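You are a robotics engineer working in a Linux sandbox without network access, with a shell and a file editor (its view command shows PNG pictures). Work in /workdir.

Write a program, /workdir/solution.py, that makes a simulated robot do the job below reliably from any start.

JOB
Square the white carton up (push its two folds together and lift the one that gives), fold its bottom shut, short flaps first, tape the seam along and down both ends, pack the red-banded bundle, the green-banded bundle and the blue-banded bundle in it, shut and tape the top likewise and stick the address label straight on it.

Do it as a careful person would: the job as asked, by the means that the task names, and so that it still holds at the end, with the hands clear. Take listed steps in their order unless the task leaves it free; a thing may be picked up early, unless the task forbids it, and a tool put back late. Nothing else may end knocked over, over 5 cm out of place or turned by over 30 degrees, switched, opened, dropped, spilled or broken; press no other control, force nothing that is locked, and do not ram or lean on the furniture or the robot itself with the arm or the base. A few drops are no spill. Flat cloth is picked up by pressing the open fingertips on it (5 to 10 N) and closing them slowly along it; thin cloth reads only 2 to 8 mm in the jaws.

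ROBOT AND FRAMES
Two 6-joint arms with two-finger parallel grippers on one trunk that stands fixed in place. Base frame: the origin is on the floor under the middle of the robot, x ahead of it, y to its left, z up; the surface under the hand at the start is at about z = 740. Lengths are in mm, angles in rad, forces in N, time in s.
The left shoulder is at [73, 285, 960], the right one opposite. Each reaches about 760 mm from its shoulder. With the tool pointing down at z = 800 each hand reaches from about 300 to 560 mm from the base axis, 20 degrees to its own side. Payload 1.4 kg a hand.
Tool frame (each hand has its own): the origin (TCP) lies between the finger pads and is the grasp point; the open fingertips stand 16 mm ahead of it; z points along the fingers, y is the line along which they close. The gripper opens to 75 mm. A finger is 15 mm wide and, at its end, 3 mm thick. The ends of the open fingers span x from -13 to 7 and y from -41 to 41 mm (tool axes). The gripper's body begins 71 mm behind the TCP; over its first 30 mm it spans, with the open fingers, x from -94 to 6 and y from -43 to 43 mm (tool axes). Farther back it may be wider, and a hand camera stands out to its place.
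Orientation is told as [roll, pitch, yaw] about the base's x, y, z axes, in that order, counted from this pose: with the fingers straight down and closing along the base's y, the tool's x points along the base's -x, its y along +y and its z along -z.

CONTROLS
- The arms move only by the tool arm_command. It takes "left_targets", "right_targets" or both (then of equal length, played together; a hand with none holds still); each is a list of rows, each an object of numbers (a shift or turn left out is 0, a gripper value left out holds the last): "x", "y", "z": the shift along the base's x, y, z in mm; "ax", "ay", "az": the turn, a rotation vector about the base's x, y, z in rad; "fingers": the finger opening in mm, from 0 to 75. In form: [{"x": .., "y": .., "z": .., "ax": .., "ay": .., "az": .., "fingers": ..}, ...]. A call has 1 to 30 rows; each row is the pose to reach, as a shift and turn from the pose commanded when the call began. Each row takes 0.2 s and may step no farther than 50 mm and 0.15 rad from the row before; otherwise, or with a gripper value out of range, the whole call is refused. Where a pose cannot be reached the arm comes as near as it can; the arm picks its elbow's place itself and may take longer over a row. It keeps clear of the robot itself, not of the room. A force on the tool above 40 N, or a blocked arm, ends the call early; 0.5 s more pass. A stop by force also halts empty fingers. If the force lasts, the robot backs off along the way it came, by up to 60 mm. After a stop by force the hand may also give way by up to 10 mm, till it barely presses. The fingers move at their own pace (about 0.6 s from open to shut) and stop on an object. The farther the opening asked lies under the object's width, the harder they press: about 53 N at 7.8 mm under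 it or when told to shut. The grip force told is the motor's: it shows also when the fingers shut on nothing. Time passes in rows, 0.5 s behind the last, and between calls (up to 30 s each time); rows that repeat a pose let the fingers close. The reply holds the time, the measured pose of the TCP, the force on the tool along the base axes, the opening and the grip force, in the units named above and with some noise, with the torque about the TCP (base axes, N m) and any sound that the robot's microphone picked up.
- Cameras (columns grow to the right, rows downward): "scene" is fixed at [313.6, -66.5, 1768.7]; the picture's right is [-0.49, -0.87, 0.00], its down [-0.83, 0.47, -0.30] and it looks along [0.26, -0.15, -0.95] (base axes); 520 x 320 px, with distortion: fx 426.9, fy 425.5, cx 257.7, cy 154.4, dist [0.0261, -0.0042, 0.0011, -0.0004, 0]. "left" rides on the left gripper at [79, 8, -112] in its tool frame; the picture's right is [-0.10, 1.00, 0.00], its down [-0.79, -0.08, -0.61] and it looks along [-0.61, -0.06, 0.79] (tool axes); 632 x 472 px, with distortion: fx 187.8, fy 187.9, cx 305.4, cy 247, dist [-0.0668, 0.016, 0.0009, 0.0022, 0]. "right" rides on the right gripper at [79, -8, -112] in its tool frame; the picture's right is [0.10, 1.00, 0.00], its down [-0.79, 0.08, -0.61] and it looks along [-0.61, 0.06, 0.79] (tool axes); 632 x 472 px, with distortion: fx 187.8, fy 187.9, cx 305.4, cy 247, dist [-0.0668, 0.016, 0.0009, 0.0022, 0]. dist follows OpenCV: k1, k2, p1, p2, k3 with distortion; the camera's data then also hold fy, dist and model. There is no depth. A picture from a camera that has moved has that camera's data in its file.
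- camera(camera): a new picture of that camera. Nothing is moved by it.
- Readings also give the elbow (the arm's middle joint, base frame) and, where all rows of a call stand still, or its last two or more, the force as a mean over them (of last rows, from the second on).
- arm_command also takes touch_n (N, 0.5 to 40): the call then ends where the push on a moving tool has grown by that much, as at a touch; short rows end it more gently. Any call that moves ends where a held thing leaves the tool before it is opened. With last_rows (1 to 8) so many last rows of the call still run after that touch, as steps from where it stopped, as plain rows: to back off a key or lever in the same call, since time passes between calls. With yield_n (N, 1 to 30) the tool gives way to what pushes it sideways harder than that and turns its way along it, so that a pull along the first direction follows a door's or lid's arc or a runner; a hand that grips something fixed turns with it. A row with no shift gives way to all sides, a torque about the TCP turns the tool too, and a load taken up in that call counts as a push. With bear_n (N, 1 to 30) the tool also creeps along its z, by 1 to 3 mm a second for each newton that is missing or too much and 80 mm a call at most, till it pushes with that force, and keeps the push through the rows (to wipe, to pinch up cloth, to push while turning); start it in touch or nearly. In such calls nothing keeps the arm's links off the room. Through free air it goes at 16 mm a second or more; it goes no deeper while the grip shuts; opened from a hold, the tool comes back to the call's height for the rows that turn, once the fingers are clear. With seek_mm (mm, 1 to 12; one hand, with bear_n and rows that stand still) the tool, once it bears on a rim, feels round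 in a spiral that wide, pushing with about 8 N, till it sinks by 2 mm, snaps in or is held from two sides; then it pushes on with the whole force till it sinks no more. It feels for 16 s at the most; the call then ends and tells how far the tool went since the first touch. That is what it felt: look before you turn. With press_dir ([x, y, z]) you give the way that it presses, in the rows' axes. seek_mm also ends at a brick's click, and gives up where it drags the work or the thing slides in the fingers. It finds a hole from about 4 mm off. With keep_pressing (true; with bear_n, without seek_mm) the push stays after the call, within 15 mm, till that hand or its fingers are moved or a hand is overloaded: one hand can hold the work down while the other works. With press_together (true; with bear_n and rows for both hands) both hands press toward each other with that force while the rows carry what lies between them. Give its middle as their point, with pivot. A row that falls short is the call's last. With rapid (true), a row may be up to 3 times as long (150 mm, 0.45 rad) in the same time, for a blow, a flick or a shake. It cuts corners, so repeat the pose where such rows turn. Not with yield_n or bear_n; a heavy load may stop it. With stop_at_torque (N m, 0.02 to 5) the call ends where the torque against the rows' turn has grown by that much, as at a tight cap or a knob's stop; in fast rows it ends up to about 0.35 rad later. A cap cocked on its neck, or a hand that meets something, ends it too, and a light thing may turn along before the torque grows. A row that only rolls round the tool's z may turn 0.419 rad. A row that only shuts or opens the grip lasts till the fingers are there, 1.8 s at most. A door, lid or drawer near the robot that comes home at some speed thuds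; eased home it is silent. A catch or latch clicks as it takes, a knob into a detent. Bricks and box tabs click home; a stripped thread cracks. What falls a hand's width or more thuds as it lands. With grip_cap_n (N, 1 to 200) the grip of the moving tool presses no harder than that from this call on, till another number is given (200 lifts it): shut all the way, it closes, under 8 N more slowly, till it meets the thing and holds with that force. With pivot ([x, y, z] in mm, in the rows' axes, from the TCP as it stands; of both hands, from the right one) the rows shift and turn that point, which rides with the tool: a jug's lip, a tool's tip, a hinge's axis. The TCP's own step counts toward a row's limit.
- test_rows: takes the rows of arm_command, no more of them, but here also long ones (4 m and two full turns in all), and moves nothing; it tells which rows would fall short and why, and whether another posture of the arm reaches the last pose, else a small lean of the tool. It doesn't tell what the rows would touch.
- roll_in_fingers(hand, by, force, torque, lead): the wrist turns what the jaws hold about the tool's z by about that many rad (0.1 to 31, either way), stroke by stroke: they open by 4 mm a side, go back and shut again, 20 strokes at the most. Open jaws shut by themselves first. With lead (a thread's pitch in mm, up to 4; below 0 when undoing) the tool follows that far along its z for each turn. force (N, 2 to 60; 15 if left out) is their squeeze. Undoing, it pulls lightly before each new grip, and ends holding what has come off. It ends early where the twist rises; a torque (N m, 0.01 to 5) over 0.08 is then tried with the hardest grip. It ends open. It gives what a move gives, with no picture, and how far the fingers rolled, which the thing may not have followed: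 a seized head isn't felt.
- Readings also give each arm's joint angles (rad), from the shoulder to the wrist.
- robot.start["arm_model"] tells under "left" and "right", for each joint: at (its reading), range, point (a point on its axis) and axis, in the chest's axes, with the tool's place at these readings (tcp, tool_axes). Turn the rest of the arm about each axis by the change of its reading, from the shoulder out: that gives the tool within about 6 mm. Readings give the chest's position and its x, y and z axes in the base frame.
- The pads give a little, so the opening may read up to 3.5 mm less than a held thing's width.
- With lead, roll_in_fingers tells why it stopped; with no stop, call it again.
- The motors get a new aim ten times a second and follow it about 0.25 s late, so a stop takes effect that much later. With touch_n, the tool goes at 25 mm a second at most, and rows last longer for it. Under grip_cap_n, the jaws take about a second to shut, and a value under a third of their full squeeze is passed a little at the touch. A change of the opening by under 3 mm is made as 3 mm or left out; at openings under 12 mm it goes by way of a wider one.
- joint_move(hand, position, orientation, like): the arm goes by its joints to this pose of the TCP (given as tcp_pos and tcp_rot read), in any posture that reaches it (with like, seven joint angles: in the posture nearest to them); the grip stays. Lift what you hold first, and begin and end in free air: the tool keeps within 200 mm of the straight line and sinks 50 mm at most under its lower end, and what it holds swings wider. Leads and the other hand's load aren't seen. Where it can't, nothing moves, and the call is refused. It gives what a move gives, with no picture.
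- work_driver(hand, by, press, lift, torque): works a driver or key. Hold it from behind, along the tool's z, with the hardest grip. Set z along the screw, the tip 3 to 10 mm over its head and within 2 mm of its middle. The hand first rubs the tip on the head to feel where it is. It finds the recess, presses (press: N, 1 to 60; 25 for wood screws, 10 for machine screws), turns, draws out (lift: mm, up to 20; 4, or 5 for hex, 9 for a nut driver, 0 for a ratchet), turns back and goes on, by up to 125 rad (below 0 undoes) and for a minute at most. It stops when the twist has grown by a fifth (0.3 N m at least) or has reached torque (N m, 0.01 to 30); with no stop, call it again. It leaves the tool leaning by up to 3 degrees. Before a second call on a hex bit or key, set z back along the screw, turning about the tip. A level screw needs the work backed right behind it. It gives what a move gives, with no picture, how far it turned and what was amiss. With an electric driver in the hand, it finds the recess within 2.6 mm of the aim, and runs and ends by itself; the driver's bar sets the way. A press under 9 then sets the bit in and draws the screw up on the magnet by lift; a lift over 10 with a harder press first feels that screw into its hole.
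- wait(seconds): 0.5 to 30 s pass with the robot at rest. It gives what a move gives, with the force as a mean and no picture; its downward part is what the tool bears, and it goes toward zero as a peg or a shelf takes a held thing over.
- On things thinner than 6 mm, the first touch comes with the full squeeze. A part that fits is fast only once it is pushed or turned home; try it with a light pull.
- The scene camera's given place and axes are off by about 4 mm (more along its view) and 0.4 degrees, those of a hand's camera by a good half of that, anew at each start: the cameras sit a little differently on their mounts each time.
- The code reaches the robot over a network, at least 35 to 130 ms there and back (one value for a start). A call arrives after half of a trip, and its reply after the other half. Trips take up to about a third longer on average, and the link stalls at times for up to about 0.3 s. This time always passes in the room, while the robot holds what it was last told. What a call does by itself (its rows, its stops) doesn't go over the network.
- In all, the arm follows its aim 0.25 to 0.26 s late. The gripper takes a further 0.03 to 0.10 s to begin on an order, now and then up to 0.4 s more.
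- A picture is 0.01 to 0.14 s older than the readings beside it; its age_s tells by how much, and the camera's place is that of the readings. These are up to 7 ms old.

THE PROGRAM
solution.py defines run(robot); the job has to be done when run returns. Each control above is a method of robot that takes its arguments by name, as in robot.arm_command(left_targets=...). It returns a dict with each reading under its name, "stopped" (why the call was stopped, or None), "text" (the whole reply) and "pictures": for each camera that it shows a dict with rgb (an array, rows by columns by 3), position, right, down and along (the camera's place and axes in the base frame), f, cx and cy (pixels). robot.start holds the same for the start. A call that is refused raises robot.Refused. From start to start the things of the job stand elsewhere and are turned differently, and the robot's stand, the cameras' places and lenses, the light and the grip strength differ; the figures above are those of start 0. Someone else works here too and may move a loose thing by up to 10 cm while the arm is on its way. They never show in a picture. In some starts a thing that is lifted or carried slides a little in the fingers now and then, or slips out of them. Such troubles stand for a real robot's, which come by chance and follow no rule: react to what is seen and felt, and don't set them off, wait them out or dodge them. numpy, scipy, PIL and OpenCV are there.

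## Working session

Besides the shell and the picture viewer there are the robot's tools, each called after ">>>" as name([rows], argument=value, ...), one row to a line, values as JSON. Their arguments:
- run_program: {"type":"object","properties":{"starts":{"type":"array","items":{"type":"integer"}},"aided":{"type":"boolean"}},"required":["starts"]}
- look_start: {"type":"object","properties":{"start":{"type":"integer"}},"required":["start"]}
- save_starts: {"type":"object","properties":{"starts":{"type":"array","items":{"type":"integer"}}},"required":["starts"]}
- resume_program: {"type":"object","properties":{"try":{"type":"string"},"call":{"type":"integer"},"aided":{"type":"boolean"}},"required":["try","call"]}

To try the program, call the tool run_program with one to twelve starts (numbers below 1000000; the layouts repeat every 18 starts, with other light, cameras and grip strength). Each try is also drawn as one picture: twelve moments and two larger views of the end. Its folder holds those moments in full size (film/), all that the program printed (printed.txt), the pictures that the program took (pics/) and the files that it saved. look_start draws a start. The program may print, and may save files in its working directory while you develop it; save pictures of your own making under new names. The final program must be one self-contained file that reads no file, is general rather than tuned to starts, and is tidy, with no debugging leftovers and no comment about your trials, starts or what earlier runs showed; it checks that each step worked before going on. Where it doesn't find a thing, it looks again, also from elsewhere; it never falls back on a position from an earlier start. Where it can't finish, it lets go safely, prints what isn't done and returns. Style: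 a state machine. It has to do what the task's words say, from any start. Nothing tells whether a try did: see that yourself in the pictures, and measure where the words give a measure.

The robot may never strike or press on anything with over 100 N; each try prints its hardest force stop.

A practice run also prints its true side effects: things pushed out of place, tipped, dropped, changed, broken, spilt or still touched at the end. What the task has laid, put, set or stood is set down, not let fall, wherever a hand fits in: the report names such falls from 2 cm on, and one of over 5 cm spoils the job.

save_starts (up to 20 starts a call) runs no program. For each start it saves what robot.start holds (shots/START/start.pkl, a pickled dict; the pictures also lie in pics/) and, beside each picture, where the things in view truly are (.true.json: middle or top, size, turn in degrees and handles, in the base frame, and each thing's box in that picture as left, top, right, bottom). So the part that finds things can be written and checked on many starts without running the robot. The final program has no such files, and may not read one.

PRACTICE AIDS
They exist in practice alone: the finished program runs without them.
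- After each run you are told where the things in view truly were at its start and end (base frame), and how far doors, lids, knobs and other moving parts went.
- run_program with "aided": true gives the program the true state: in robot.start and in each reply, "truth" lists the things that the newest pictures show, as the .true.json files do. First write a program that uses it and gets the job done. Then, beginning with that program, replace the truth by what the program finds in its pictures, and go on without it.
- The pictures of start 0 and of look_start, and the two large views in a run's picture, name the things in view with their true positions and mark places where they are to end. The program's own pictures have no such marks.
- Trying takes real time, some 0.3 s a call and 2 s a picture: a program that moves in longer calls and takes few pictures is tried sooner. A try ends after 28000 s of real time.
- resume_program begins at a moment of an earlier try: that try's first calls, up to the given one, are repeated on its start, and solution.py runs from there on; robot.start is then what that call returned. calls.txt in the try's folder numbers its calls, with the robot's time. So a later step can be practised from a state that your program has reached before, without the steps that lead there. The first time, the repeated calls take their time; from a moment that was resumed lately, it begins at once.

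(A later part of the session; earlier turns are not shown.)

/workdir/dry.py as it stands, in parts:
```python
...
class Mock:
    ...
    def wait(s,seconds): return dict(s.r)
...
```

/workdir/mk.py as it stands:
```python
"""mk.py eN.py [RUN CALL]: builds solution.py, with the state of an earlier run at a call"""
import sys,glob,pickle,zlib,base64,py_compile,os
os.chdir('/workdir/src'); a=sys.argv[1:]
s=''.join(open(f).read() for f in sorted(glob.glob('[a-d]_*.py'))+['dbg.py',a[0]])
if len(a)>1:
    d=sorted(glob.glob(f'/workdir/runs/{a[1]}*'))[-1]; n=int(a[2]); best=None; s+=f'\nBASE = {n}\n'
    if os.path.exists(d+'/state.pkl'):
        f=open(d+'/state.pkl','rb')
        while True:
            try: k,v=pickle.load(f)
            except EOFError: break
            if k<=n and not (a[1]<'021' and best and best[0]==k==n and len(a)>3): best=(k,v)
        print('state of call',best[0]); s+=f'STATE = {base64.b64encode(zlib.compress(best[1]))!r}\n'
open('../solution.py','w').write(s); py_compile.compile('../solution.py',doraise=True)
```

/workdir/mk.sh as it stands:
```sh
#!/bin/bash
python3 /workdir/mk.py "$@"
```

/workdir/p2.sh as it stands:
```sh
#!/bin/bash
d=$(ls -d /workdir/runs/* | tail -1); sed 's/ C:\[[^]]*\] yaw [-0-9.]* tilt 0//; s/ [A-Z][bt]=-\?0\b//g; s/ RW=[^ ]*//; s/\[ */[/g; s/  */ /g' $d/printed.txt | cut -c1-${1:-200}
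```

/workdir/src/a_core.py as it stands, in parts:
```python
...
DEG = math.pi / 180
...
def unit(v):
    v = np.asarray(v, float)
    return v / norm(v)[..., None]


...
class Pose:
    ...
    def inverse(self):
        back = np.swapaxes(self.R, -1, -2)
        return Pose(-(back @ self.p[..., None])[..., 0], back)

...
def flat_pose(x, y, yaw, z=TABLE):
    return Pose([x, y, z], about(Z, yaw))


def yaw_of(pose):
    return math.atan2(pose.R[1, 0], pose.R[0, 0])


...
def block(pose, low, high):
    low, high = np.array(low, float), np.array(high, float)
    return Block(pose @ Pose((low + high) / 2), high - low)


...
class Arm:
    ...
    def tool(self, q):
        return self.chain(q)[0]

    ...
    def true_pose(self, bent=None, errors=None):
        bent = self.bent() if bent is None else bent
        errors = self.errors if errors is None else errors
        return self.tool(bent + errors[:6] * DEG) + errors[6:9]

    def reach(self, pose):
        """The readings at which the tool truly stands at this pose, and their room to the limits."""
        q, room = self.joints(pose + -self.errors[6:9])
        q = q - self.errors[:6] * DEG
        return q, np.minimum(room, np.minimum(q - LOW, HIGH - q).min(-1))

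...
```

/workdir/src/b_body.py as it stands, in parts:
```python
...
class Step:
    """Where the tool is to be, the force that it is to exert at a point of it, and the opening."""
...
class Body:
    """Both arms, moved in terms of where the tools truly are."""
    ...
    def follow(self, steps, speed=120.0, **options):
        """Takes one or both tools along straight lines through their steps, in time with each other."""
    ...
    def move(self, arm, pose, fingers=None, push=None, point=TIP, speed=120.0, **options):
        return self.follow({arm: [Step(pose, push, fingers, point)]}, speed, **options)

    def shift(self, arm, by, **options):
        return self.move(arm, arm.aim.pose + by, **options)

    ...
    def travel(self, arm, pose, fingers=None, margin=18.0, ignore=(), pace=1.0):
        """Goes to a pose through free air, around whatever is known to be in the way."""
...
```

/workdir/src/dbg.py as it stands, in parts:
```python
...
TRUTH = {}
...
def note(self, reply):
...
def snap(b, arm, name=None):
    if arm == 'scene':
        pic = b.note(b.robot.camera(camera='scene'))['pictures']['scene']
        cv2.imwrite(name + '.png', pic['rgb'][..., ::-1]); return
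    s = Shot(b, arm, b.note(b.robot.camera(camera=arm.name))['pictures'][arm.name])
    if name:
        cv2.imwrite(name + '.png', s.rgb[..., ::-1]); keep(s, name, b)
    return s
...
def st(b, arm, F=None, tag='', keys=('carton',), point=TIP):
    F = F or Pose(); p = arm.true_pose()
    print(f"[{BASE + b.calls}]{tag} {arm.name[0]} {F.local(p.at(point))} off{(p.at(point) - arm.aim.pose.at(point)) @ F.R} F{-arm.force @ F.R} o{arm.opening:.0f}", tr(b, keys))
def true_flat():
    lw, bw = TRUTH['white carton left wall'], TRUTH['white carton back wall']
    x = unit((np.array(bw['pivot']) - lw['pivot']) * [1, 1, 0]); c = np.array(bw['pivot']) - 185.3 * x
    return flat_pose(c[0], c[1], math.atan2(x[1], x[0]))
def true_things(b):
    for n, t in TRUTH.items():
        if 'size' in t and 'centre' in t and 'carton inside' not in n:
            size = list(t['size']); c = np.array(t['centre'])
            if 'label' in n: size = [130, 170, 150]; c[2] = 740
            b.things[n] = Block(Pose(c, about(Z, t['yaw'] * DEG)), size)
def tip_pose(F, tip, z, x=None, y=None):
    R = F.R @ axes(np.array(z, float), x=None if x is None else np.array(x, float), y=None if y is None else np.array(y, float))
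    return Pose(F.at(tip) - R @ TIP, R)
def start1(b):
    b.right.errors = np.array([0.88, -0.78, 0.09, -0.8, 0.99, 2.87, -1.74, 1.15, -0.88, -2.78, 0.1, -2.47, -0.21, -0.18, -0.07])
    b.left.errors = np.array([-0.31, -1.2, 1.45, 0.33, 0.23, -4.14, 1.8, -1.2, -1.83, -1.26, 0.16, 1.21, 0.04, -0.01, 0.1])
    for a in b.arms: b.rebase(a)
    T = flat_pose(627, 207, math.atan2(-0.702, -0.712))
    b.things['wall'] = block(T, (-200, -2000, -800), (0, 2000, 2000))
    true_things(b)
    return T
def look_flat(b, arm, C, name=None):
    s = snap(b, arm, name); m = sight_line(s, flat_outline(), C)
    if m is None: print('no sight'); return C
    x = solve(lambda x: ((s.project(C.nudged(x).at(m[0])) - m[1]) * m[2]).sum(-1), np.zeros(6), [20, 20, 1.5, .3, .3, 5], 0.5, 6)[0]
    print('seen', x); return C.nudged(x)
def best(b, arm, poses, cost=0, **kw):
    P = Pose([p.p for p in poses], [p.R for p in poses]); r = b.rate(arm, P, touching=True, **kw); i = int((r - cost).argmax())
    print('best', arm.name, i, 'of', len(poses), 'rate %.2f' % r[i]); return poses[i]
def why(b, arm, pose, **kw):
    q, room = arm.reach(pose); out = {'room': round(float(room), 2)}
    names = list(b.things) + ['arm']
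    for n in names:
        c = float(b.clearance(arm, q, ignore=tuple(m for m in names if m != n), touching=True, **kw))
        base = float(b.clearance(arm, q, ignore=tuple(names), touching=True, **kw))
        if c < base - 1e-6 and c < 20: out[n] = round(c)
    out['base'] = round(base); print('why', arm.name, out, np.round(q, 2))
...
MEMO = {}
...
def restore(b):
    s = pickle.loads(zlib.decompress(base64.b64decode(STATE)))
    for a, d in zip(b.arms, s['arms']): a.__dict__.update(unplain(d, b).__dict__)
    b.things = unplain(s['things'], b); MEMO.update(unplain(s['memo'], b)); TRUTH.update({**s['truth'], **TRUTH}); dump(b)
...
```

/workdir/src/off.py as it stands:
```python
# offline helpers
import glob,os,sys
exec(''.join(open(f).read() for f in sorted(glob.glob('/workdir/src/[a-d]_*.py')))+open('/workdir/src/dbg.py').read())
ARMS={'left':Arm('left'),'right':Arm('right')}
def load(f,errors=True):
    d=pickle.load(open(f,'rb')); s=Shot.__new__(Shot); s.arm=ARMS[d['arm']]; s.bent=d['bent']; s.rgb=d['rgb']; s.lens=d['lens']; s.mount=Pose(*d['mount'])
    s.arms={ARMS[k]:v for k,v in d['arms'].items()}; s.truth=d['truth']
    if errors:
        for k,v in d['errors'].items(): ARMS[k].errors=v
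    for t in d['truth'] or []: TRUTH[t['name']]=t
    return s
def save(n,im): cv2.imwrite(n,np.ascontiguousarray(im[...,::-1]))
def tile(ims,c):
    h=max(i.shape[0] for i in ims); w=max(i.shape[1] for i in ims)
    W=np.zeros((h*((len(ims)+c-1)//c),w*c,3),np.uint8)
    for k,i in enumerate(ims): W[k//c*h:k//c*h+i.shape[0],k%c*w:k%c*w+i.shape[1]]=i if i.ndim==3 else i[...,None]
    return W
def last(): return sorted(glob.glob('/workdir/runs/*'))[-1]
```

View /workdir/v/a.png

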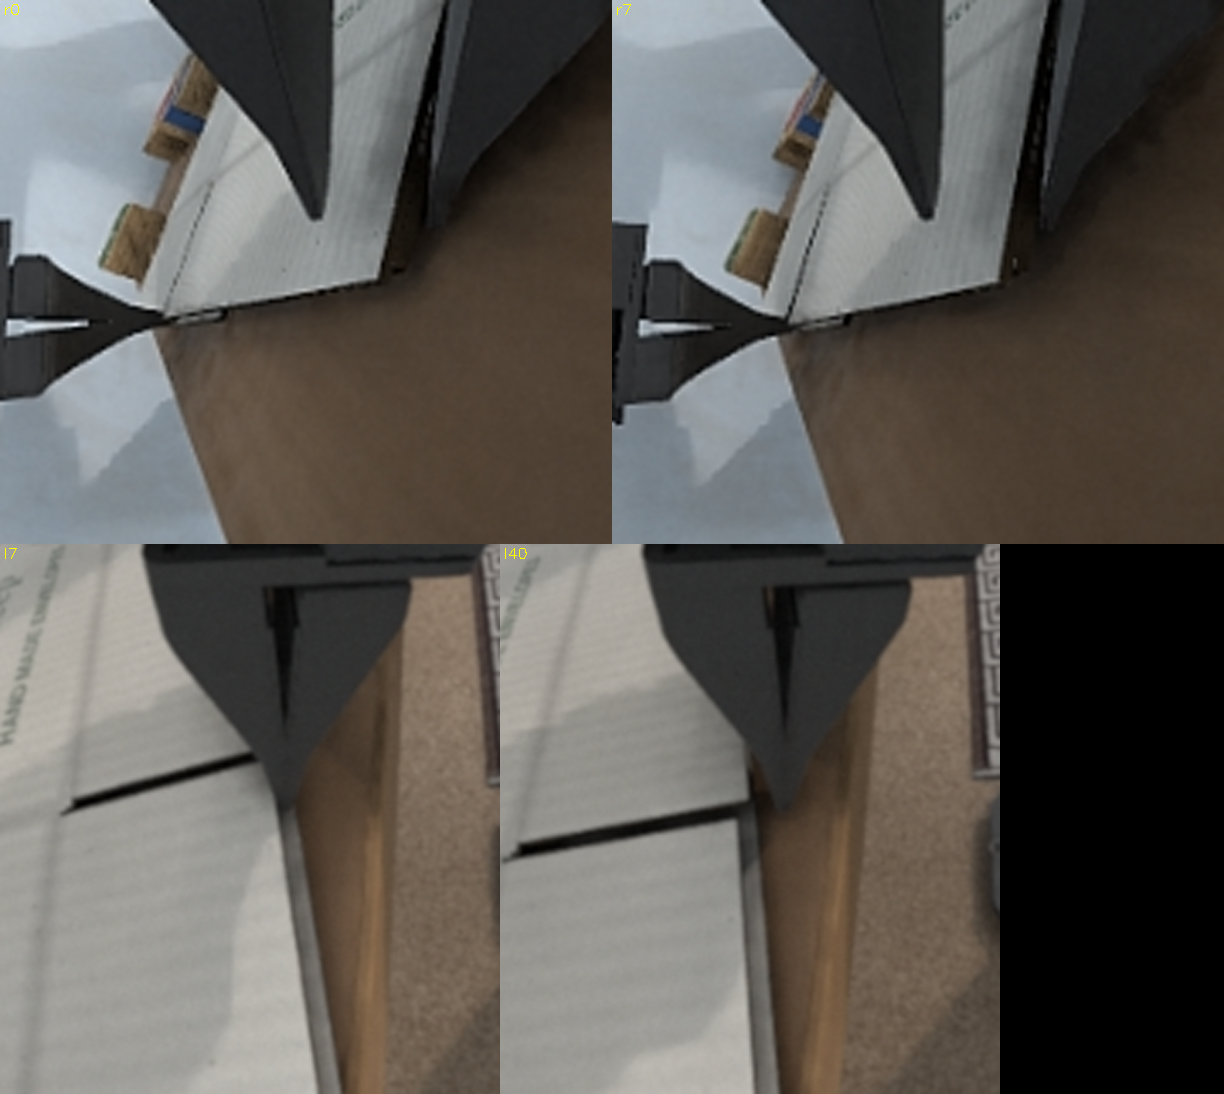

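```bash
cd /workdir; ls dev runs; for r in 004 005 006 007 008 009 010 011 012; do d=$(ls -d runs/$r* 2>/dev/null); [ -n "$d" ] && { echo == $d; sed -n '/^def run/,$p' $d/solution.py | grep -n -i -E "press_together|bear_n|squeez|tilt" | cut -c1-220 | head -4; }; done
```

```text
dev:
bot.py
e1.py
e2.py
e3.py
e4.py
e5.py
e6.py
lib.py
maps.py
vw.py

runs:
002_start1
003_start9
004_start14
005_start7
006_start7
007_start1
008_start17
009_start1
010_start1
011_start1
011_start11
011_start25
011_start7
012_start1
013_start1
014_start1
015_start1
016_start1
017_start1
018_start1
019_start1
020_start1
021_start1
022_start1
023_start1
== runs/004_start14
== runs/005_start7
== runs/006_start7
== runs/007_start1
== runs/008_start17
== runs/009_start1
== runs/010_start1
== runs/011_start1 runs/011_start11 runs/011_start25 runs/011_start7
== runs/012_start1sed: read error on runs/011_start1: Is a directory
```

```bash
cd /workdir; for r in 014 015 016; do d=$(ls -d runs/$r*); echo == $d; sed -n '/^def run/,$p' $d/solution.py | cut -c1-260; done | head -70; sed 's/ C:\[[^]]*\] yaw [-0-9.]* tilt 0//; s/ [A-Z][bt]=-\?0\b//g; s/ RW=[^ ]*//; s/\[ */[/g; s/  */ /g' runs/016_start1/printed.txt | cut -c1-150 | tail -16
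```

```text
== runs/014_start1
def run(robot):
    b = Body(robot); T = start1(b); L, R = b.left, b.right
    b.move(L, L.aim.pose + 60 * Z); snap(b, L); 
    C = true_flat(); true_things(b)
    b.things['carton'] = block(C, (-185, -127, 0), (185, 127, 12))
    ks = np.arange(-0.3, 0.31, 0.1); t = math.tan(8 * DEG)
    cands = [tip_pose(C, (-48, -120, -0.4), (k, 1, -t), y=sg * Z) for sg in (1, -1) for k in ks]
    P = Pose([p.p for p in cands], [p.R for p in cands]); print(L.reach(P)[1].round(2) * 10)
    PL = cands[3] if L.reach(cands[3])[1] > L.reach(cands[10])[1] else cands[10]
    print(L.reach(PL)[0] / DEG, PL.R[:, 0] @ C.R)
    x, y = C.R[:, 0], C.R[:, 1]
    b.travel(L, PL + -25 * y + 110 * Z, 20)
    b.move(L, PL + -30 * y + 30 * Z); b.settle(L); C2 = look_flat(b, L, C); snap(b, L, 'l0')
    b.move(L, PL + -20 * y, fingers=9); b.settle(L, 0.5); st(b, L, C); snap(b, L, 'l1')
    b.move(L, PL + -9 * y, speed=20); b.settle(L, 0.5); st(b, L, C); snap(b, L, 'l2')
    b.move(L, PL + 4 * y, speed=15); st(b, L, C); snap(b, L, 'l3')
    b.grip(L, 0); st(b, L, C); print(L.opening, L.squeeze); snap(b, L, 'l4')
    C = true_flat(); x = C.R[:, 0]
    t = math.tan(35 * DEG)
    PR = best(b, R, [tip_pose(C, (188, -20, 2.5), (-t, 0, -1), y=sg * X) for sg in (1, -1)], opening=0, ignore=('carton',))
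    b.travel(R, PR + 10 * x + 50 * Z, 0); b.move(R, PR + 6 * x); b.settle(R)
    b.move(R, PR, push=-4 * x, speed=20); st(b, R, C)
    for th in (4, 8, 15, 25, 40, 60, 75, 90):
        a = th * DEG; d = x * math.cos(a) + Z * math.sin(a); n = Z * math.cos(a) - x * math.sin(a)
        b.move(R, PR + 153 * (d - x) + -min(th, 40) / 4 * Z, push=-4 * d * max(0, 1 - th / 60) + 1.5 * n, speed=40); st(b, R, C, th)
        if th in (15, 60, 90): snap(b, L, f'l{th}'); snap(b, R, f'r{th}')
    for k in range(3):
        b.shift(R, 25 * x, speed=40); st(b, R, C, 'back')
    b.note(robot.wait(seconds=10)); st(b, R, C, 'wait')
== runs/015_start1
def run(robot):
    b = Body(robot); T = start1(b); L, R = b.left, b.right
    b.travel(L, L.tool([0.5, 0.2, 1.6, 0.9, 1.57, 0])); snap(b, L)
    C = true_flat(); true_things(b)
    b.things['carton'] = block(C, (-185, -127, 0), (185, 127, 12))
    t = math.tan(30 * DEG); x, y = C.R[:, 0], C.R[:, 1]
    cands = []
    for sg in (1, -1):
        P = tip_pose(C, (-60, -123.5, 6.3), (0, 1, -t), y=sg * Z); cands.append(P + P.R[:, 1] * sg * 37.5)
    print([L.reach(c)[1] for c in cands]); sg = 1 if L.reach(cands[0])[1] > L.reach(cands[1])[1] else -1; PL = cands[(1 - sg) // 2]
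    low = np.array([0, -sg * 37.5, 16])
    b.travel(L, PL + -25 * y + 50 * Z, 75); b.settle(L); C2 = look_flat(b, L, C); snap(b, L, 'l0')
    b.move(L, PL + -12 * y); b.settle(L, 0.5); st(b, L, C, point=low); snap(b, L, 'l1')
    b.move(L, PL + 7 * y, speed=15); st(b, L, C, point=low); snap(b, L, 'l2')
    b.move(L, PL + 7 * y + -Z, push=-10 * Z + 1.0 * y, point=low, speed=20); st(b, L, C, point=low); snap(b, L, 'l3')
    C = true_flat(); x = C.R[:, 0]
    t = math.tan(30 * DEG)
    PR = best(b, R, [tip_pose(C, (188, -30, 2.5), (-t, l, -1), y=sg * X) for sg in (1, -1) for l in (0, -.15, -.3)], opening=0, ignore=('carton',))
    b.travel(R, PR + 10 * x + 50 * Z, 0); b.move(R, PR + 6 * x); b.settle(R)
    b.move(R, PR, push=-4 * x, speed=20); st(b, R, C)
    for th in (4, 8, 15, 25, 40, 60, 75, 90):
        a = th * DEG; d = x * math.cos(a) + Z * math.sin(a); n = Z * math.cos(a) - x * math.sin(a)
        b.move(R, PR + 153 * (d - x) + -min(th, 40) / 4 * Z, push=-4 * d * max(0, 1 - th / 60) + 1.5 * n, speed=40); st(b, R, C, th)
        if th in (15, 60, 90): snap(b, L, f'l{th}'); snap(b, R, f'r{th}')
    for k in range(3):
        b.shift(R, 25 * x, speed=40); st(b, R, C, 'back')
    b.note(robot.wait(seconds=10)); st(b, R, C, 'wait'); print(' ' * 2500)
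== runs/016_start1
def run(robot):
    b = Body(robot); T = start1(b); L, R = b.left, b.right
    b.travel(L, L.tool([0.5, 0.7, 1.5, 0.2, 1.57, 0])); b.travel(R, R.tool([-0.2, 0.3, 1.6, 0.9, 1.57, 0]))
    q0 = {a: a.joints(a.sent)[0] for a in b.arms}; out = []
    for d in list(np.arange(0, 2.6, 0.25)) + list(np.arange(2.25, -1.1, -0.25)) + [4, 0, -4, 0]:
        n = 6 if abs(d) == 4 else 1
        b.play({a: [(q0[a] + d * DEG * np.array([1, 1, -1, 1, 1, 1]), None)] for a in b.arms})
        out.append(np.r_[d, (L.q - q0[L]) / DEG, (R.q - q0[R]) / DEG])
    for k in range(2):
        b.note(robot.wait(seconds=2)); out.append(np.r_[d, (L.q - q0[L]) / DEG, (R.q - q0[R]) / DEG])
    np.savetxt('o.txt', out, fmt='%5.2f')
```

```bash
cd /workdir; for r in 006 009 010; do d=$(ls -d runs/$r*); echo == $d; sed -n '/^def run/,$p' $d/solution.py | cut -c1-200 | tail -14; cut -c1-170 $d/printed.txt | tail -5; done; cat runs/016_start1/o.txt | awk 'NR%2==1' | cut -c1-80 | head -16
```

```text
== runs/006_start7
        b.go('left',LF+u*20+Z*z-tipL)
    b.snap('right','a2'); b.snap('left','a3')
    b.go('left',LF+u*2-Z*2-tipL); tr(b)
    for d in (-5,5,15,20):
        b.go('right',RF+u*d-Z*2-tipR); tr(b)
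    b.snap('right','a4'); b.snap('left','a5')
    for th in (5,10,20,30,45,60,75,90):
        a=math.radians(th)
        b.go('right',RF+u*(20+150-150*math.cos(a))+Z*(150*math.sin(a)-2)-tipR,step=10); 
        if th in (20,60,90): b.snap('right',f'r{th}');b.snap('left',f'l{th}'); b.snap('scene',f's{th}')
        tr(b)
    b.go('right',b.cmd['right'][0]-u*60,step=10); tr(b)
    b.go('right',b.cmd['right'][0]-u*40+Z*80,step=20); tr(b)
    b.snap('right','a6'); tr(b,full=True)
        ~~~~~~~^^^^^^^^^^^^^^^^^^^^^^^^^^^^^^^
  File "solution.py", line 127, in jline
    if m < 0: raise RuntimeError(f'unreachable {h} {b[0]} {m} {qb}')
              ^^^^^^^^^^^^^^^^^^^^^^^^^^^^^^^^^^^^^^^^^^^^^^^^^^^^^^
RuntimeError: unreachable left [516.73 -37.81 871.84] -0.23326217470711846 None
== runs/009_start1
    b.go('left',LF+u*10+Z*70-tipL,RL,f=0,joint=True)
    b.go('left',LF+u*10+Z*20-tipL)
    b.push('left',LF+u*10-tipL,RL,-Z*2)
    b.push('left',LF-u*25-tipL,RL,-Z*2-u*2,step=10); tr(b)
    bw=b.truth['white carton back wall'];RF=np.array(bw['pivot'])*[1,1,0]+Z*740; LF=RF+u*370
    b.go('right',RF-u*15+Z*90-tipR,RR,f=0,joint=True)
    b.go('right',RF-u*15+Z*20-tipR)
    b.push('right',RF-u*15-tipR,RR,-Z*3)
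    b.snap('right','a2'); b.snap('left','a3')
    b.push('right',RF-tipR,RR,-Z*2+u*4); b.push('left',LF-tipL,RL,-Z*2-u*4); tr(b)
    for F in (8,12,16,20,24,28,32):
        b.push('left',LF-tipL,RL,-Z*2-u*F);b.push('right',RF-tipR,RR,-Z*1+u*F);  tr(b)
        if F in (8,24): b.snap('right',f'r{F}');b.snap('left',f'l{F}')
        if b.r['stopped']: break
    TRUTH BW=178@[325, -455, 749] Bb=0 Bt=0 C:[406, -209, 742] yaw -108.0 tilt 0 Fb=0 I:[364, -195, 818] yaw -108.0 tilt None LW=2@[394, -247, 749] Lb=0 Lt=0 RW=2@[372, -
STOP stopped in row 2 (left hand): the arm was blocked (hand on something outside); the commanded pose is now the measured one
[28] t=26.2 left p=[ 434.1 -103.6  767.8] off=[ 6.45 -7.6  15.6 ] roff=[-0.18 -3.44 -0.88] F=[-0.6  3.   1. ] want=[ 9.16 30.66  2.  ] o=0.0
[29] t=27.1 right p=[ 323.7 -456.7  761.9] off=[-0.11 10.65  7.86] roff=[ 2.94  1.38 -0.84] F=[-3.8  1.4  0.2] want=[ -9.16 -30.66   1.  ] o=0.0
    TRUTH BW=178@[324, -452, 752] Bb=0 Bt=0 C:[410, -206, 744] yaw -109.0 tilt 1 Fb=0 I:[369, -192, 821] yaw -109.0 tilt None LW=2@[397, -244, 751] Lb=0 Lt=0 RW=2@[374, -
== runs/010_start1
    tipR=RR@[0,0,16]; tipL=RL@[0,0,16]
    b.go('left',LF+u*10+Z*70-tipL,RL,f=0,joint=True)
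    b.go('left',LF+u*10+Z*20-tipL)
    b.go('left',LF+u*10+Z*2-tipL)
    b.go('right',RF-u*25+Z*90-tipR,RR,f=0,joint=True)
    b.go('right',RF-u*25+Z*20-tipR)
    b.go('right',RF-u*25+Z*0-tipR)
    b.push('right',RF-u*5+Z*3-tipR,RR,u*2); b.push('left',LF+u*5+Z*6-tipL,RL,-u*2); tr(b)
    for F in (8,16,22):
        b.push('left',LF+u*5+Z*6-tipL,RL,-u*F);b.push('right',RF-u*5+Z*3-tipR,RR,u*F);  tr(b)
    for z in (8,13,18,25,35,50):
        b.push('right',RF-u*5+Z*z-tipR,RR,u*22);  tr(b)
        if b.truth['white carton back wall']['now']<170: break
    b.snap('right','r');b.snap('left','l')
    TRUTH BW=178@[328, -455, 769] Bb=0 Bt=0 Fb=0 Ft=-0 I:[355, -190, 825] yaw -105.0 tilt None LW=2@[386, -244, 758] Lb=0 Lt=0
[19] t=20.9 right p=[ 323.4 -454.   789.3] off=[-0.97 10.14  0.26] roff=[ 2.18  0.3  -0.01] F=[ -5.  -18.1  -0.6] want=[ -6.29 -21.08  -0.  ] o=0.0
    TRUTH BW=178@[328, -454, 778] Bb=0 Bt=0 Fb=0 Ft=-0 I:[356, -188, 828] yaw -106.0 tilt None LW=2@[386, -243, 761] Lb=0 Lt=0
[20] t=21.8 right p=[ 320.7 -451.4  806.9] off=[-3.67 12.74  2.86] roff=[ 2.74  0.97 -0.03] F=[ -6.  -19.1   0.9] want=[ -6.29 -21.08  -0.  ] o=0.0
    TRUTH BW=178@[324, -451, 796] Bb=0 Bt=0 Fb=0 Ft=0 I:[355, -183, 833] yaw -106.0 tilt None LW=2@[384, -241, 769] Lb=0 Lt=0
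 0.00  0.29 -0.76  0.16  0.73  0.27  0.31  0.11 -0.05  0.37 -0.25  0.30  0.19
 0.50  0.48 -0.12 -0.44  0.97  0.29  0.43  0.38  0.39 -0.32  0.32  0.48  0.33
 1.00  1.02  0.50 -0.53  0.74  1.05  0.97  0.98  0.60 -0.45  0.52  0.82  0.62
 1.50  1.34  1.04 -1.30  1.49  1.08  1.16  1.21  1.07 -0.85  0.74  1.17  1.12
 2.00  1.77  1.66 -2.03  2.17  1.52  1.86  1.90  1.65 -1.66  1.53  1.91  1.76
 2.50  2.37  1.89 -2.18  2.37  2.34  2.37  2.49  2.27 -2.26  2.26  2.38  2.32
 2.00  2.10  1.88 -2.17  2.24  2.20  2.33  2.09  2.17 -1.87  1.74  2.19  2.27
 1.50  1.58  1.83 -1.80  1.90  1.60  1.73  1.51  1.95 -1.81  1.72  1.61  1.50
 1.00  1.03  1.51 -1.16  1.35  1.07  1.05  1.04  1.31 -1.20  1.36  1.26  1.33
 0.50  0.73  1.17 -0.88  0.82  0.99  1.04  0.48  0.82 -0.66  0.58  0.62  0.70
 0.00  0.06  0.59 -0.53  0.51 -0.09  0.06  0.28  0.28 -0.16  0.29  0.35  0.29
-0.50 -0.08  0.20 -0.03 -0.02 -0.02 -0.16 -0.55 -0.59  0.93 -0.52 -0.43 -0.54
-1.00 -0.82 -0.53  0.83 -0.81 -0.95 -0.72 -1.03 -0.70  0.97 -0.92 -1.08 -1.14
 0.00 -0.13  0.76 -0.34  0.47  0.01 -0.14  0.01 -0.29  0.90 -0.66  0.23 -0.17
 0.00 -0.07 -1.14  1.51 -0.78 -0.24  0.06 -0.02 -0.97  1.43 -0.84 -0.07 -0.30
 0.00 -0.12 -1.16  1.30 -0.54 -0.25 -0.06 -0.08 -0.94  1.35 -0.78 -0.20 -0.36
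```

```bash
cd /workdir; cat > src/e18.py <<'EOF'
def run(robot):
    b = Body(robot); restore(b); L, R = b.left, b.right
    C0, PL = MEMO['C'], MEMO['PL']; t = math.tan(48 * DEG); x, y = C0.R[:, 0], C0.R[:, 1]
    b.move(L, L.true_pose() + -1 * Z, push=-1.2 * y - 12 * Z, speed=20); st(b, L, C0, 'pin')
    PR = best(b, R, [tip_pose(C0, (184, -42, 1.7), (-t, l, -1), y=sg * Z) for sg in (1, -1) for l in (0, .1)], opening=0, ignore=('carton',)); why(b, R, PR, opening=0)
    b.shift(R, 20 * Z + 10 * x + 30 * y); b.travel(R, PR + 16 * x + 20 * Z, 0)
    C = look_flat(b, R, C0); PR = C @ C0.inverse() @ PR; x = C.R[:, 0]; MEMO.update(CR=C, PR=PR)
    b.move(R, PR + 7 * x + 1 * Z, speed=30); b.move(R, PR + 6 * x + -1 * Z, push=-1 * Z, speed=20); st(b, R, C)
    b.move(R, PR + -1 * Z + -4 * x, push=-2.5 * x - .7 * Z, speed=20); st(b, R, C); snap(b, R, 'r0')
    for th, up in ((1, .5), (2, 1), (4, 1), (7, 1), (10, 1), (15, 1), (25, 1), (40, 1), (60, 1), (75, 1), (90, 1)):
        a = th * DEG; d = x * math.cos(a) + Z * math.sin(a); n = Z * math.cos(a) - x * math.sin(a)
        b.move(R, PR + 145 * d + -150 * x + -min(th, 40) / 5 * Z, push=-2.5 * d * max(0, 1 - th / 70) + up * n, speed=40); st(b, R, C, th)
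        if th in (7, 40, 90): snap(b, L, f'l{th}'); snap(b, R, f'r{th}')
    for k in range(3):
        b.shift(R, 25 * x, speed=40); st(b, R, C, 'back')
    b.note(robot.wait(seconds=10)); st(b, R, C, 'wait'); print(' ' * 2500)
EOF
./mk.sh e18.py 021 51;  python3 dry.py 021 13 2>&1 | cut -c1-100 | grep -v '^\['
```

```text
state of call 51
best right 0 of 4 rate 1.00
why right {'room': 0.68, 'base': 24} [-0.5  0.7  2.2  0.3  0.7 -0.1]
no sight
                                                                                                    
```

>>> resume_program(try="021_start1", call=51, aided=true)

```text
start 1: the program ran to its end; ended at 116 s after 29 calls; force stops 0; side effects: bundle green on the floor; picture: runs/024_start1/film.png
truly, at the start (base frame, mm): red-banded bundle middle [689.0, 39.0, 757.0], turned 144.0 degrees; white carton inside top [359.0, -190.0, 818.0], turned -107.0 degrees; green-banded bundle middle [497.0, -15.0, 757.0], turned 33.0 degrees; blue-banded bundle middle [592.0, -75.0, 757.0], turned -135.0 degrees; address label middle [763.0, -82.0, 815.0], turned -155.0 degrees; white carton left bottom flap middle [331.0, -145.0, 748.0], turned to 0.0 degrees (shut 90.0, open 0.0); white carton front bottom flap middle [317.0, -177.0, 742.0], turned to 0.0 degrees (shut 90.0, open 0.0); white carton left wall middle [412.0, -169.0, 748.0], turned to 2.0 degrees (shut 90.0, open 0.0); white carton back bottom flap middle [274.0, -321.0, 751.0], turned to 0.0 degrees (shut 90.0, open 0.0); white carton back wall middle [359.0, -346.0, 751.0], turned to 178.0 degrees (shut 90.0, open 0.0); white carton left top flap middle [494.0, -193.0, 748.0], turned to 0.0 degrees (shut 90.0, open 0.0); white carton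 front top flap middle [487.0, -228.0, 742.0], turned to 0.0 degrees (shut 90.0, open 0.0); white carton back top flap middle [444.0, -372.0, 751.0], turned to 0.0 degrees (shut 90.0, open 0.0); red tape gun middle [199.0, -571.0, 769.0], turned -15.0 degrees; carton leaflet middle [647.0, -493.0, 873.0], turned -129.0 degrees
truly, at the end (base frame, mm): white carton middle [529.0, 42.0, 760.0], turned -97.0 degrees; red-banded bundle middle [705.0, 58.0, 757.0], turned 147.0 degrees; white carton inside top [473.0, 49.0, 829.0], turned -97.0 degrees; green-banded bundle middle [529.0, 224.0, 17.0], turned -38.0 degrees; blue-banded bundle middle [656.0, -4.0, 757.0], turned -119.0 degrees; address label middle [763.0, -82.0, 815.0], turned -155.0 degrees; white carton back bottom flap middle [422.0, -96.0, 755.0], turned to -0.6 degrees (shut 90.0, open 0.0); white carton right bottom flap middle [423.0, -131.0, 750.0], turned to 1.0 degrees (shut 90.0, open 0.0); white carton front bottom flap middle [442.0, 53.0, 747.0], turned to 1.3 degrees (shut 90.0, open 0.0); white carton back wall middle [510.0, -106.0, 769.0], turned to 178.0 degrees (shut 90.0, open 0.0); white carton right wall middle [506.0, -142.0, 763.0], turned to 2.0 degrees (shut 90.0, open 0.0); white carton left bottom flap middle [449.0, 88.0, 754.0], turned to -1.0 degrees (shut 90.0, open 0.0); white carton left wall middle [533.0, 77.0, 767.0], turned to 2.0 degrees (shut 90.0, open 0.0); white carton back top flap middle [597.0, -117.0, 784.0], turned to 0.3 degrees (shut 90.0, open 0.0); white carton front top flap middle [616.0, 31.0, 776.0], turned to 1.3 degrees (shut 90.0, open 0.0); white carton left top flap middle [616.0, 67.0, 781.0], turned to -0.9 degrees (shut 90.0, open 0.0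)
truly, parts that move: white carton left bottom flap turns from 90 (shut) to 0 (open) degrees: 0 at the start, -1.2 to 1.3 on the way, -1 at the end; white carton front bottom flap turns from 90 (shut) to 0 (open) degrees: 0 at the start, -0.9 to 1.4 on the way, 1.3 at the end; white carton left wall turns from 90 (shut) to 0 (open) degrees: 2 at the start, 2 to 2.7 on the way, 2 at the end; white carton back bottom flap turns from 90 (shut) to 0 (open) degrees: 0 at the start, -0.6 to 2.1 on the way, -0.6 at the end; white carton back wall turns from 90 (shut) to 0 (open) degrees: 178 at the start, 177.3 to 178 on the way, 178 at the end; white carton left top flap turns from 90 (shut) to 0 (open) degrees: 0 at the start, -0.9 to 0.2 on the way, -0.9 at the end; white carton front top flap turns from 90 (shut) to 0 (open) degrees: 0 at the start, 0 to 1.3 on the way, 1.3 at the end; white carton back top flap turns from 90 (shut) to 0 (open) degrees: 0 at the start, 0 to 0.3 on the way, 0.3 at the end
```

```bash
cd /workdir; ./p2.sh
```

```text
[52]pin l [-47.5 -127.4 5.8] off[2.1 0. 1.7] F[-1.4 -2.7 -12.8] o0 BW=178@[385,-331,749] LW=2@[492,-138,749]
best right 0 of 4 rate 1.00
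why right {'room': 0.68, 'base': 24} [-0.5 0.7 2.2 0.3 0.7 -0.1]
seen [-3.8 -2.1 -0.7 -0.1 -0.2 0.4]
[57] r [194. -37.1 0.3] off[4. 4.9 -0.4] F[-0.5 -1.8 1.7] o0 BW=178@[385,-331,749] LW=2@[492,-138,749]
[58] r [182.9 -39.6 1.1] off[2.9 2.4 0.4] F[-3.5 0.4 -0.6] o0 BW=178@[385,-331,749] LW=2@[492,-138,749]
[60]1 r [182.6 -39.4 2.4] off[3.6 2.6 -1.6] F[-4.9 -2.5 1.7] o0 BW=178@[385,-330,750] LW=2@[492,-138,750]
[61]2 r [182.8 -40. 3.4] off[3.9 2. -3. ] F[-2.1 2.5 1.2] o0 BW=178@[385,-330,751] Bb=1 LW=2@[492,-138,752]
[62]4 r [182.7 -40. 6.7] off[4. 2.1 -4.4] F[-3.7 0.4 2.1] o0 BW=178@[385,-330,756] Bb=1 LW=2@[492,-138,756]
[63]7 r [182.6 -40.2 13.9] off[4.6 1.8 -4. ] F[-4.6 -4.8 4.9] o0 BW=178@[384,-329,766] Bb=1 Fb=-1 LW=2@[490,-137,767] Lb=1 Rb=-1
[66]10 r [182.6 -40.3 19.6] off[5.7 1.8 -5.3] F[-2.6 -2. 3.3] o0 BW=178@[384,-328,775] Bb=1 Fb=-1 LW=2@[489,-135,775] Lb=1 Rb=-1
[67]15 r [181.1 -38.3 30.3] off[6.9 3.7 -6. ] F[-4.2 -2.7 5.3] o0 BW=178@[382,-326,792] Bb=1 Fb=-1 LW=2@[485,-132,792] Lb=1 Rb=-1
[68]25 r [174. -35.8 52.6] off[8.4 6.3 -5.4] F[-3. -0.8 1.2] o0 BW=178@[384,-318,822] Bb=1 Fb=1 LW=2@[478,-119,816] Rb=-1
[69]40 r [147.3 -39.7 85.6] off[1.9 2.5 -1.3] F[-1.4 -1.1 1.9] o0 BW=177@[401,-296,842] Bb=1 LW=3@[503,-105,800] Lb=-1 Rb=-2
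[72]60 r [111.4 -40.4 116.2] off[4.5 1.8 -3.1] F[-1.3 -1.1 1.7] o0 BW=178@[420,-262,874] Bb=2 C:[536, -44, 794] yaw -118.0 tilt 22 LW=2@[517,-75,813] Lb=-1 Rb=-2
[73]75 r [73.7 -36.7 132.3] off[1.7 5.6 -1.4] F[-0.8 -0.1 0.4] o0 BW=178@[443,-225,898] Bb=2 C:[539, -2, 803] yaw -113.0 tilt 31 LW=2@[523,-34,823] Lb=-1 Rb=-2
[74]90 r [33.7 -39.7 142. ] off[-0.8 2.6 3.3] F[-0.5 1.2 -1.6] o0 BW=178@[489,-212,805] C:[531, 40, 757] yaw -99.0 tilt 16 Fb=1 Ft=1 LW=2@[523,3,770] Lb=-1 Lt=-1 Rb=1
[77]back r [61.3 -38.3 138.5] off[1.7 4. -0.2] F[0.3 -1.9 0.7] o0 BW=178@[497,-216,765] Bb=-1 C:[529, 42, 761] yaw -97.0 tilt 9 Fb=1 Ft=1 LW=2@[523,3,768] Lb=-1 Lt=-1 Rb=1
[78]back r [85.8 -37.4 137.9] off[1.3 4.9 -0.8] F[0.5 -1. -0.1] o0 BW=178@[496,-216,768] Bb=-1 C:[530, 42, 760] yaw -97.0 tilt 9 Fb=1 Ft=1 LW=2@[523,3,768] Lb=-1 Lt=-1 Rb=1
[79]back r [110.2 -39.6 138.3] off[0.7 2.7 -0.4] F[0.8 -1.7 -0. ] o0 BW=178@[496,-215,769] Bb=-1 C:[530, 42, 760] yaw -97.0 tilt 9 Fb=1 Ft=1 LW=2@[523,3,768] Lb=-1 Lt=-1 Rb=1
[80]wait r [110.6 -39.8 139. ] off[1. 2.5 0.3] F[0.8 -1. -0.1] o0 BW=178@[496,-216,768] Bb=-1 C:[529, 42, 760] yaw -97.0 tilt 9 Fb=1 Ft=1 LW=2@[523,3,768] Lb=-1 Lt=-1 Rb=1
 
```

```bash
cd /workdir; cat > src/e19.py <<'EOF'
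def run(robot):
    b = Body(robot); T = start1(b); L, R = b.left, b.right
    b.travel(L, L.tool([0.3, 0.2, 1.6, 0.9, 1.57, 0])); snap(b, L)
    C = true_flat(); true_things(b)
    b.things['carton'] = block(C, (-185, -127, 0), (185, 127, 12))
    PR = best(b, R, [tip_pose(C, (-5, 10, 11), (0, 0, -1), y=sg * X) for sg in (1, -1)], opening=75, ignore=('carton',))
    b.travel(R, PR + 40 * Z, 75); b.move(R, PR, speed=50); b.move(R, PR, push=-8 * Z, speed=50)
    G = flat_pose(462, -190, -105 * DEG); P2 = G @ C.inverse() @ PR; d = unit(P2.p - PR.p)
    b.move(R, P2, push=-8 * Z + 2 * d, speed=60); b.move(R, R.true_pose()); b.shift(R, 60 * Z); snap(b, L)
    C = true_flat(); true_things(b); x, y = C.R[:, 0], C.R[:, 1]; print(C.p, yaw_of(C) / DEG); b.things['carton'] = block(C, (-185, -127, 0), (185, 127, 12))
    t = math.tan(30 * DEG)
    PL = best(b, L, [tip_pose(C, (-187.6, 0, 1.5), (t, 0, -1), y=sg * X) for sg in (1, -1)], opening=0, ignore=('carton',)); why(b, L, PL, opening=0)
    PR = best(b, R, [tip_pose(C, (189.6, 0, 3), (0, 0, -1), y=sg * X) for sg in (1, -1)], opening=0, ignore=('carton',)); why(b, R, PR, opening=0)
    b.travel(R, PR + 12 * x + 25 * Z, 0); b.travel(L, PL + -12 * x + 25 * Z, 0)
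    CL = look_flat(b, L, C, 'l0'); CR = look_flat(b, R, C, 'r0'); PL = CL @ C.inverse() @ PL; PR = CR @ C.inverse() @ PR
    MEMO.update(C=C, CL=CL, CR=CR, PL=PL, PR=PR)
    b.follow({L: [Step(PL + -6 * x + 2 * Z)], R: [Step(PR + 8 * x)]}, 40)
    b.move(L, PL + -4 * x, push=-2 * Z, speed=20); st(b, L, CL, 'down')
    b.move(R, PR + -6 * x, push=-1 * x, speed=20); st(b, R, CR, 'in')
    squeeze(b)
def squeeze(b):
    L, R = b.left, b.right; CL, CR = MEMO['CL'], MEMO['CR']; x = CL.R[:, 0]
    PL, PR = L.true_pose(), R.true_pose()
    for F, up in ((5, 0), (10, 0), (10, 3), (10, 6), (14, 6), (14, 12), (18, 12)):
        b.follow({L: [Step(PL, F * x - 2 * Z)], R: [Step(PR + up * Z, -F * x + 0.5 * Z)]}, 30); st(b, L, CL, f'{F},{up}', keys=()); st(b, R, CR); print(TRUTH['white carton left wall']['now'])
        if TRUTH['white carton left wall']['now'] > 8: break
    snap(b, L, 'l1'); snap(b, R, 'r1'); print(' ' * 2500)
EOF
./mk.sh e19.py 013 30;  python3 dry.py 013 0 2>&1 | cut -c1-100 | grep -v '^\['
```

```text
best right 1 of 2 rate 1.00
best left 0 of 2 rate -5.14
why left {'room': -0.77, 'green-banded bundle': -2, 'base': 24} [0.3 1.6 0.2 1.5 1.1 2.8]
best right 1 of 2 rate 1.00
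why right {'room': 0.74, 'base': 27} [-0.   0.4  2.3  0.4  1.6  0.6]
Traceback (most recent call last):
  File "/workdir/dry.py", line 45, in <module>
    runpy.run_path('/workdir/solution.py')['run'](Mock(st))
    ~~~~~~~~~~~~~~~~~~~~~~~~~~~~~~~~~~~~~~~~~~~~~^^^^^^^^^^
  File "/workdir/solution.py", line 769, in run
    b.travel(R, PR + 12 * x + 25 * Z, 0); b.travel(L, PL + -12 * x + 25 * Z, 0)
                                          ~~~~~~~~^^^^^^^^^^^^^^^^^^^^^^^^^^^^^
  File "/workdir/solution.py", line 461, in travel
    raise Failed(f'the {arm.name} arm cannot reach {np.round(pose.p)}')
<run_path>.Failed: the left arm cannot reach [552.  41. 780.]
```

>>> resume_program(try="013_start1", call=30, aided=true)

```text
start 1: the program crashed; ended at 61 s after 10 calls; force stops 0; side effects: none; picture: runs/025_start1/film.png
truly, at the start (base frame, mm): red-banded bundle middle [689.0, 39.0, 757.0], turned 144.0 degrees; white carton inside top [359.0, -190.0, 818.0], turned -107.0 degrees; green-banded bundle middle [497.0, -15.0, 757.0], turned 33.0 degrees; blue-banded bundle middle [592.0, -75.0, 757.0], turned -135.0 degrees; address label middle [763.0, -82.0, 815.0], turned -155.0 degrees; white carton left bottom flap middle [331.0, -145.0, 748.0], turned to 0.0 degrees (shut 90.0, open 0.0); white carton front bottom flap middle [317.0, -177.0, 742.0], turned to 0.0 degrees (shut 90.0, open 0.0); white carton left wall middle [412.0, -169.0, 748.0], turned to 2.0 degrees (shut 90.0, open 0.0); white carton back bottom flap middle [274.0, -321.0, 751.0], turned to 0.0 degrees (shut 90.0, open 0.0); white carton back wall middle [359.0, -346.0, 751.0], turned to 178.0 degrees (shut 90.0, open 0.0); white carton left top flap middle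 [494.0, -193.0, 748.0], turned to 0.0 degrees (shut 90.0, open 0.0); white carton front top flap middle [487.0, -228.0, 742.0], turned to 0.0 degrees (shut 90.0, open 0.0); white carton back top flap middle [444.0, -372.0, 751.0], turned to 0.0 degrees (shut 90.0, open 0.0); red tape gun middle [199.0, -571.0, 769.0], turned -15.0 degrees; carton leaflet middle [647.0, -493.0, 873.0], turned -129.0 degrees
truly, at the end (base frame, mm): white carton middle [477.0, -115.0, 742.0], turned -108.0 degrees; red-banded bundle middle [702.0, 53.0, 757.0], turned 142.0 degrees; white carton inside top [434.0, -102.0, 818.0], turned -108.0 degrees; green-banded bundle middle [547.0, 78.0, 757.0], turned 51.0 degrees; blue-banded bundle middle [647.0, -1.0, 757.0], turned -128.0 degrees; address label middle [763.0, -82.0, 815.0], turned -155.0 degrees; white carton right wall middle [419.0, -291.0, 744.0], turned to 2.0 degrees (shut 90.0, open 0.0); white carton right bottom flap middle [338.0, -265.0, 744.0], turned to -0.1 degrees (shut 90.0, open 0.0); white carton back wall middle [430.0, -258.0, 751.0], turned to 178.0 degrees (shut 90.0, open 0.0); white carton back top flap middle [514.0, -286.0, 751.0], turned to 0.2 degrees (shut 90.0, open 0.0); white carton back bottom flap middle [346.0, -230.0, 751.0], turned to 0.2 degrees (shut 90.0, open 0.0); red tape gun middle [199.0, -571.0, 769.0], turned -15.0 degrees; carton leaflet middle [647.0, -493.0, 873.0], turned -129.0 degrees; white carton front top flap middle [561.0, -143.0, 742.0], turned to 0.1 degrees (shut 90.0, open 0.0); white carton front bottom flap middle [392.0, -88.0, 742.0], turned to 0.0 degrees (shut 90.0, open 0.0); white carton left wall middle [488.0, -82.0, 748.0], turned to 2.0 degrees (shut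 90.0, open 0.0)
truly, parts that move: white carton left bottom flap turns from 90 (shut) to 0 (open) degrees: 0 at the start, 0 to 0.1 on the way, 0.1 at the end; white carton front bottom flap turns from 90 (shut) to 0 (open) degrees: 0 at the start, 0 to 0 on the way, 0 at the end; white carton left wall turns from 90 (shut) to 0 (open) degrees: 2 at the start, 2 to 2 on the way, 2 at the end; white carton back bottom flap turns from 90 (shut) to 0 (open) degrees: 0 at the start, 0 to 0.2 on the way, 0.2 at the end; white carton back wall turns from 90 (shut) to 0 (open) degrees: 178 at the start, 178 to 178 on the way, 178 at the end; white carton left top flap turns from 90 (shut) to 0 (open) degrees: 0 at the start, 0 to 0.1 on the way, 0.1 at the end; white carton front top flap turns from 90 (shut) to 0 (open) degrees: 0 at the start, 0 to 0.1 on the way, 0.1 at the end; white carton back top flap turns from 90 (shut) to 0 (open) degrees: 0 at the start, 0 to 0.2 on the way, 0.2 at the end
best right 1 of 2 rate 1.00
[ 453.3 -185.8  740. ] -108.02275608151969
best left 0 of 2 rate -6.24
why left {'room': -0.94, 'green-banded bundle': 10, 'base': 24} [ 0.5  1.1  1.2  0.8  1.1 -2.9]
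best right 1 of 2 rate 1.00
why right {'room': 0.88, 'base': 27} [-0.2  0.7  1.8  0.7  1.6  0.1]
Traceback (most recent call last):
  File "solution.py", line 769, in run
    b.travel(R, PR + 12 * x + 25 * Z, 0); b.travel(L, PL + -12 * x + 25 * Z, 0)
                                          ~~~~~~~~^^^^^^^^^^^^^^^^^^^^^^^^^^^^^
  File "solution.py", line 461, in travel
    raise Failed(f'the {arm.name} arm cannot reach {np.round(pose.p)}')
<run_path>.Failed: the left arm cannot reach [518.  12. 780.]
```

```bash
cd /workdir; ./p2.sh
```

```text
best right 1 of 2 rate 1.00
[453.3 -185.8 740. ] -108.02275608151969
best left 0 of 2 rate -6.24
why left {'room': -0.94, 'green-banded bundle': 10, 'base': 24} [0.5 1.1 1.2 0.8 1.1 -2.9]
best right 1 of 2 rate 1.00
why right {'room': 0.88, 'base': 27} [-0.2 0.7 1.8 0.7 1.6 0.1]
Traceback (most recent call last):
 File "solution.py", line 769, in run
 b.travel(R, PR + 12 * x + 25 * Z, 0); b.travel(L, PL + -12 * x + 25 * Z, 0)
 ~~~~~~~~^^^^^^^^^^^^^^^^^^^^^^^^^^^^^
 File "solution.py", line 461, in travel
 raise Failed(f'the {arm.name} arm cannot reach {np.round(pose.p)}')
<run_path>.Failed: the left arm cannot reach [518. 12. 780.]
```

```bash
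cd /workdir; cat > an/t6.py <<'EOF'
exec(open('/workdir/src/off.py').read())
L=ARMS['left']
for cx,cy,yaw in ((453,-186,-108),(430,-160,-108),(430,-160,-90),(400,-150,-90),(430,-160,-120)):
    C=flat_pose(cx,cy,yaw*DEG); print(cx,cy,yaw)
    for l in (0,.15,.3):
        print('  ',l,[ (round(float(r),2)) for sg in (1,-1) for t in (20,30,45) for q,r in [L.reach(tip_pose(C,(-187.6,0,1.5),(math.tan(t*DEG),l,-1),y=sg*np.array([1,0,0.])))]])
EOF
python3 an/t6.py
```

```text
453 -186 -108
   0 [-0.88, -0.93, -1.01, -1.1, -0.98, -0.95]
   0.15 [-0.88, -0.93, -1.01, -0.14, -0.0, -0.1]
   0.3 [-0.87, -0.92, -1.0, 0.5, 0.52, 0.45]
430 -160 -108
   0 [-0.91, -0.97, -1.06, -0.34, -0.26, -0.28]
   0.15 [-0.9, -0.96, -1.06, 0.46, 0.48, 0.43]
   0.3 [-0.9, -0.96, -1.05, 0.78, 0.79, 0.73]
430 -160 -90
   0 [-0.48, -0.51, -0.53, 0.9, 1.02, 0.8]
   0.15 [-0.47, -0.51, -0.53, 1.11, 1.13, 0.86]
   0.3 [-0.46, -0.51, -0.55, 1.28, 1.19, 0.93]
400 -150 -90
   0 [-0.46, -0.49, -0.51, 1.01, 1.06, 0.8]
   0.15 [-0.44, -0.48, -0.52, 1.22, 1.13, 0.86]
   0.3 [-0.43, -0.48, -0.54, 1.11, 1.03, 0.93]
430 -160 -120
   0 [-1.01, -0.93, -0.8, -1.77, -1.9, -2.25]
   0.15 [-1.0, -0.93, -0.79, -0.85, -1.02, -1.46]
   0.3 [-1.01, -0.93, -0.79, 0.16, -0.06, -0.7]
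```

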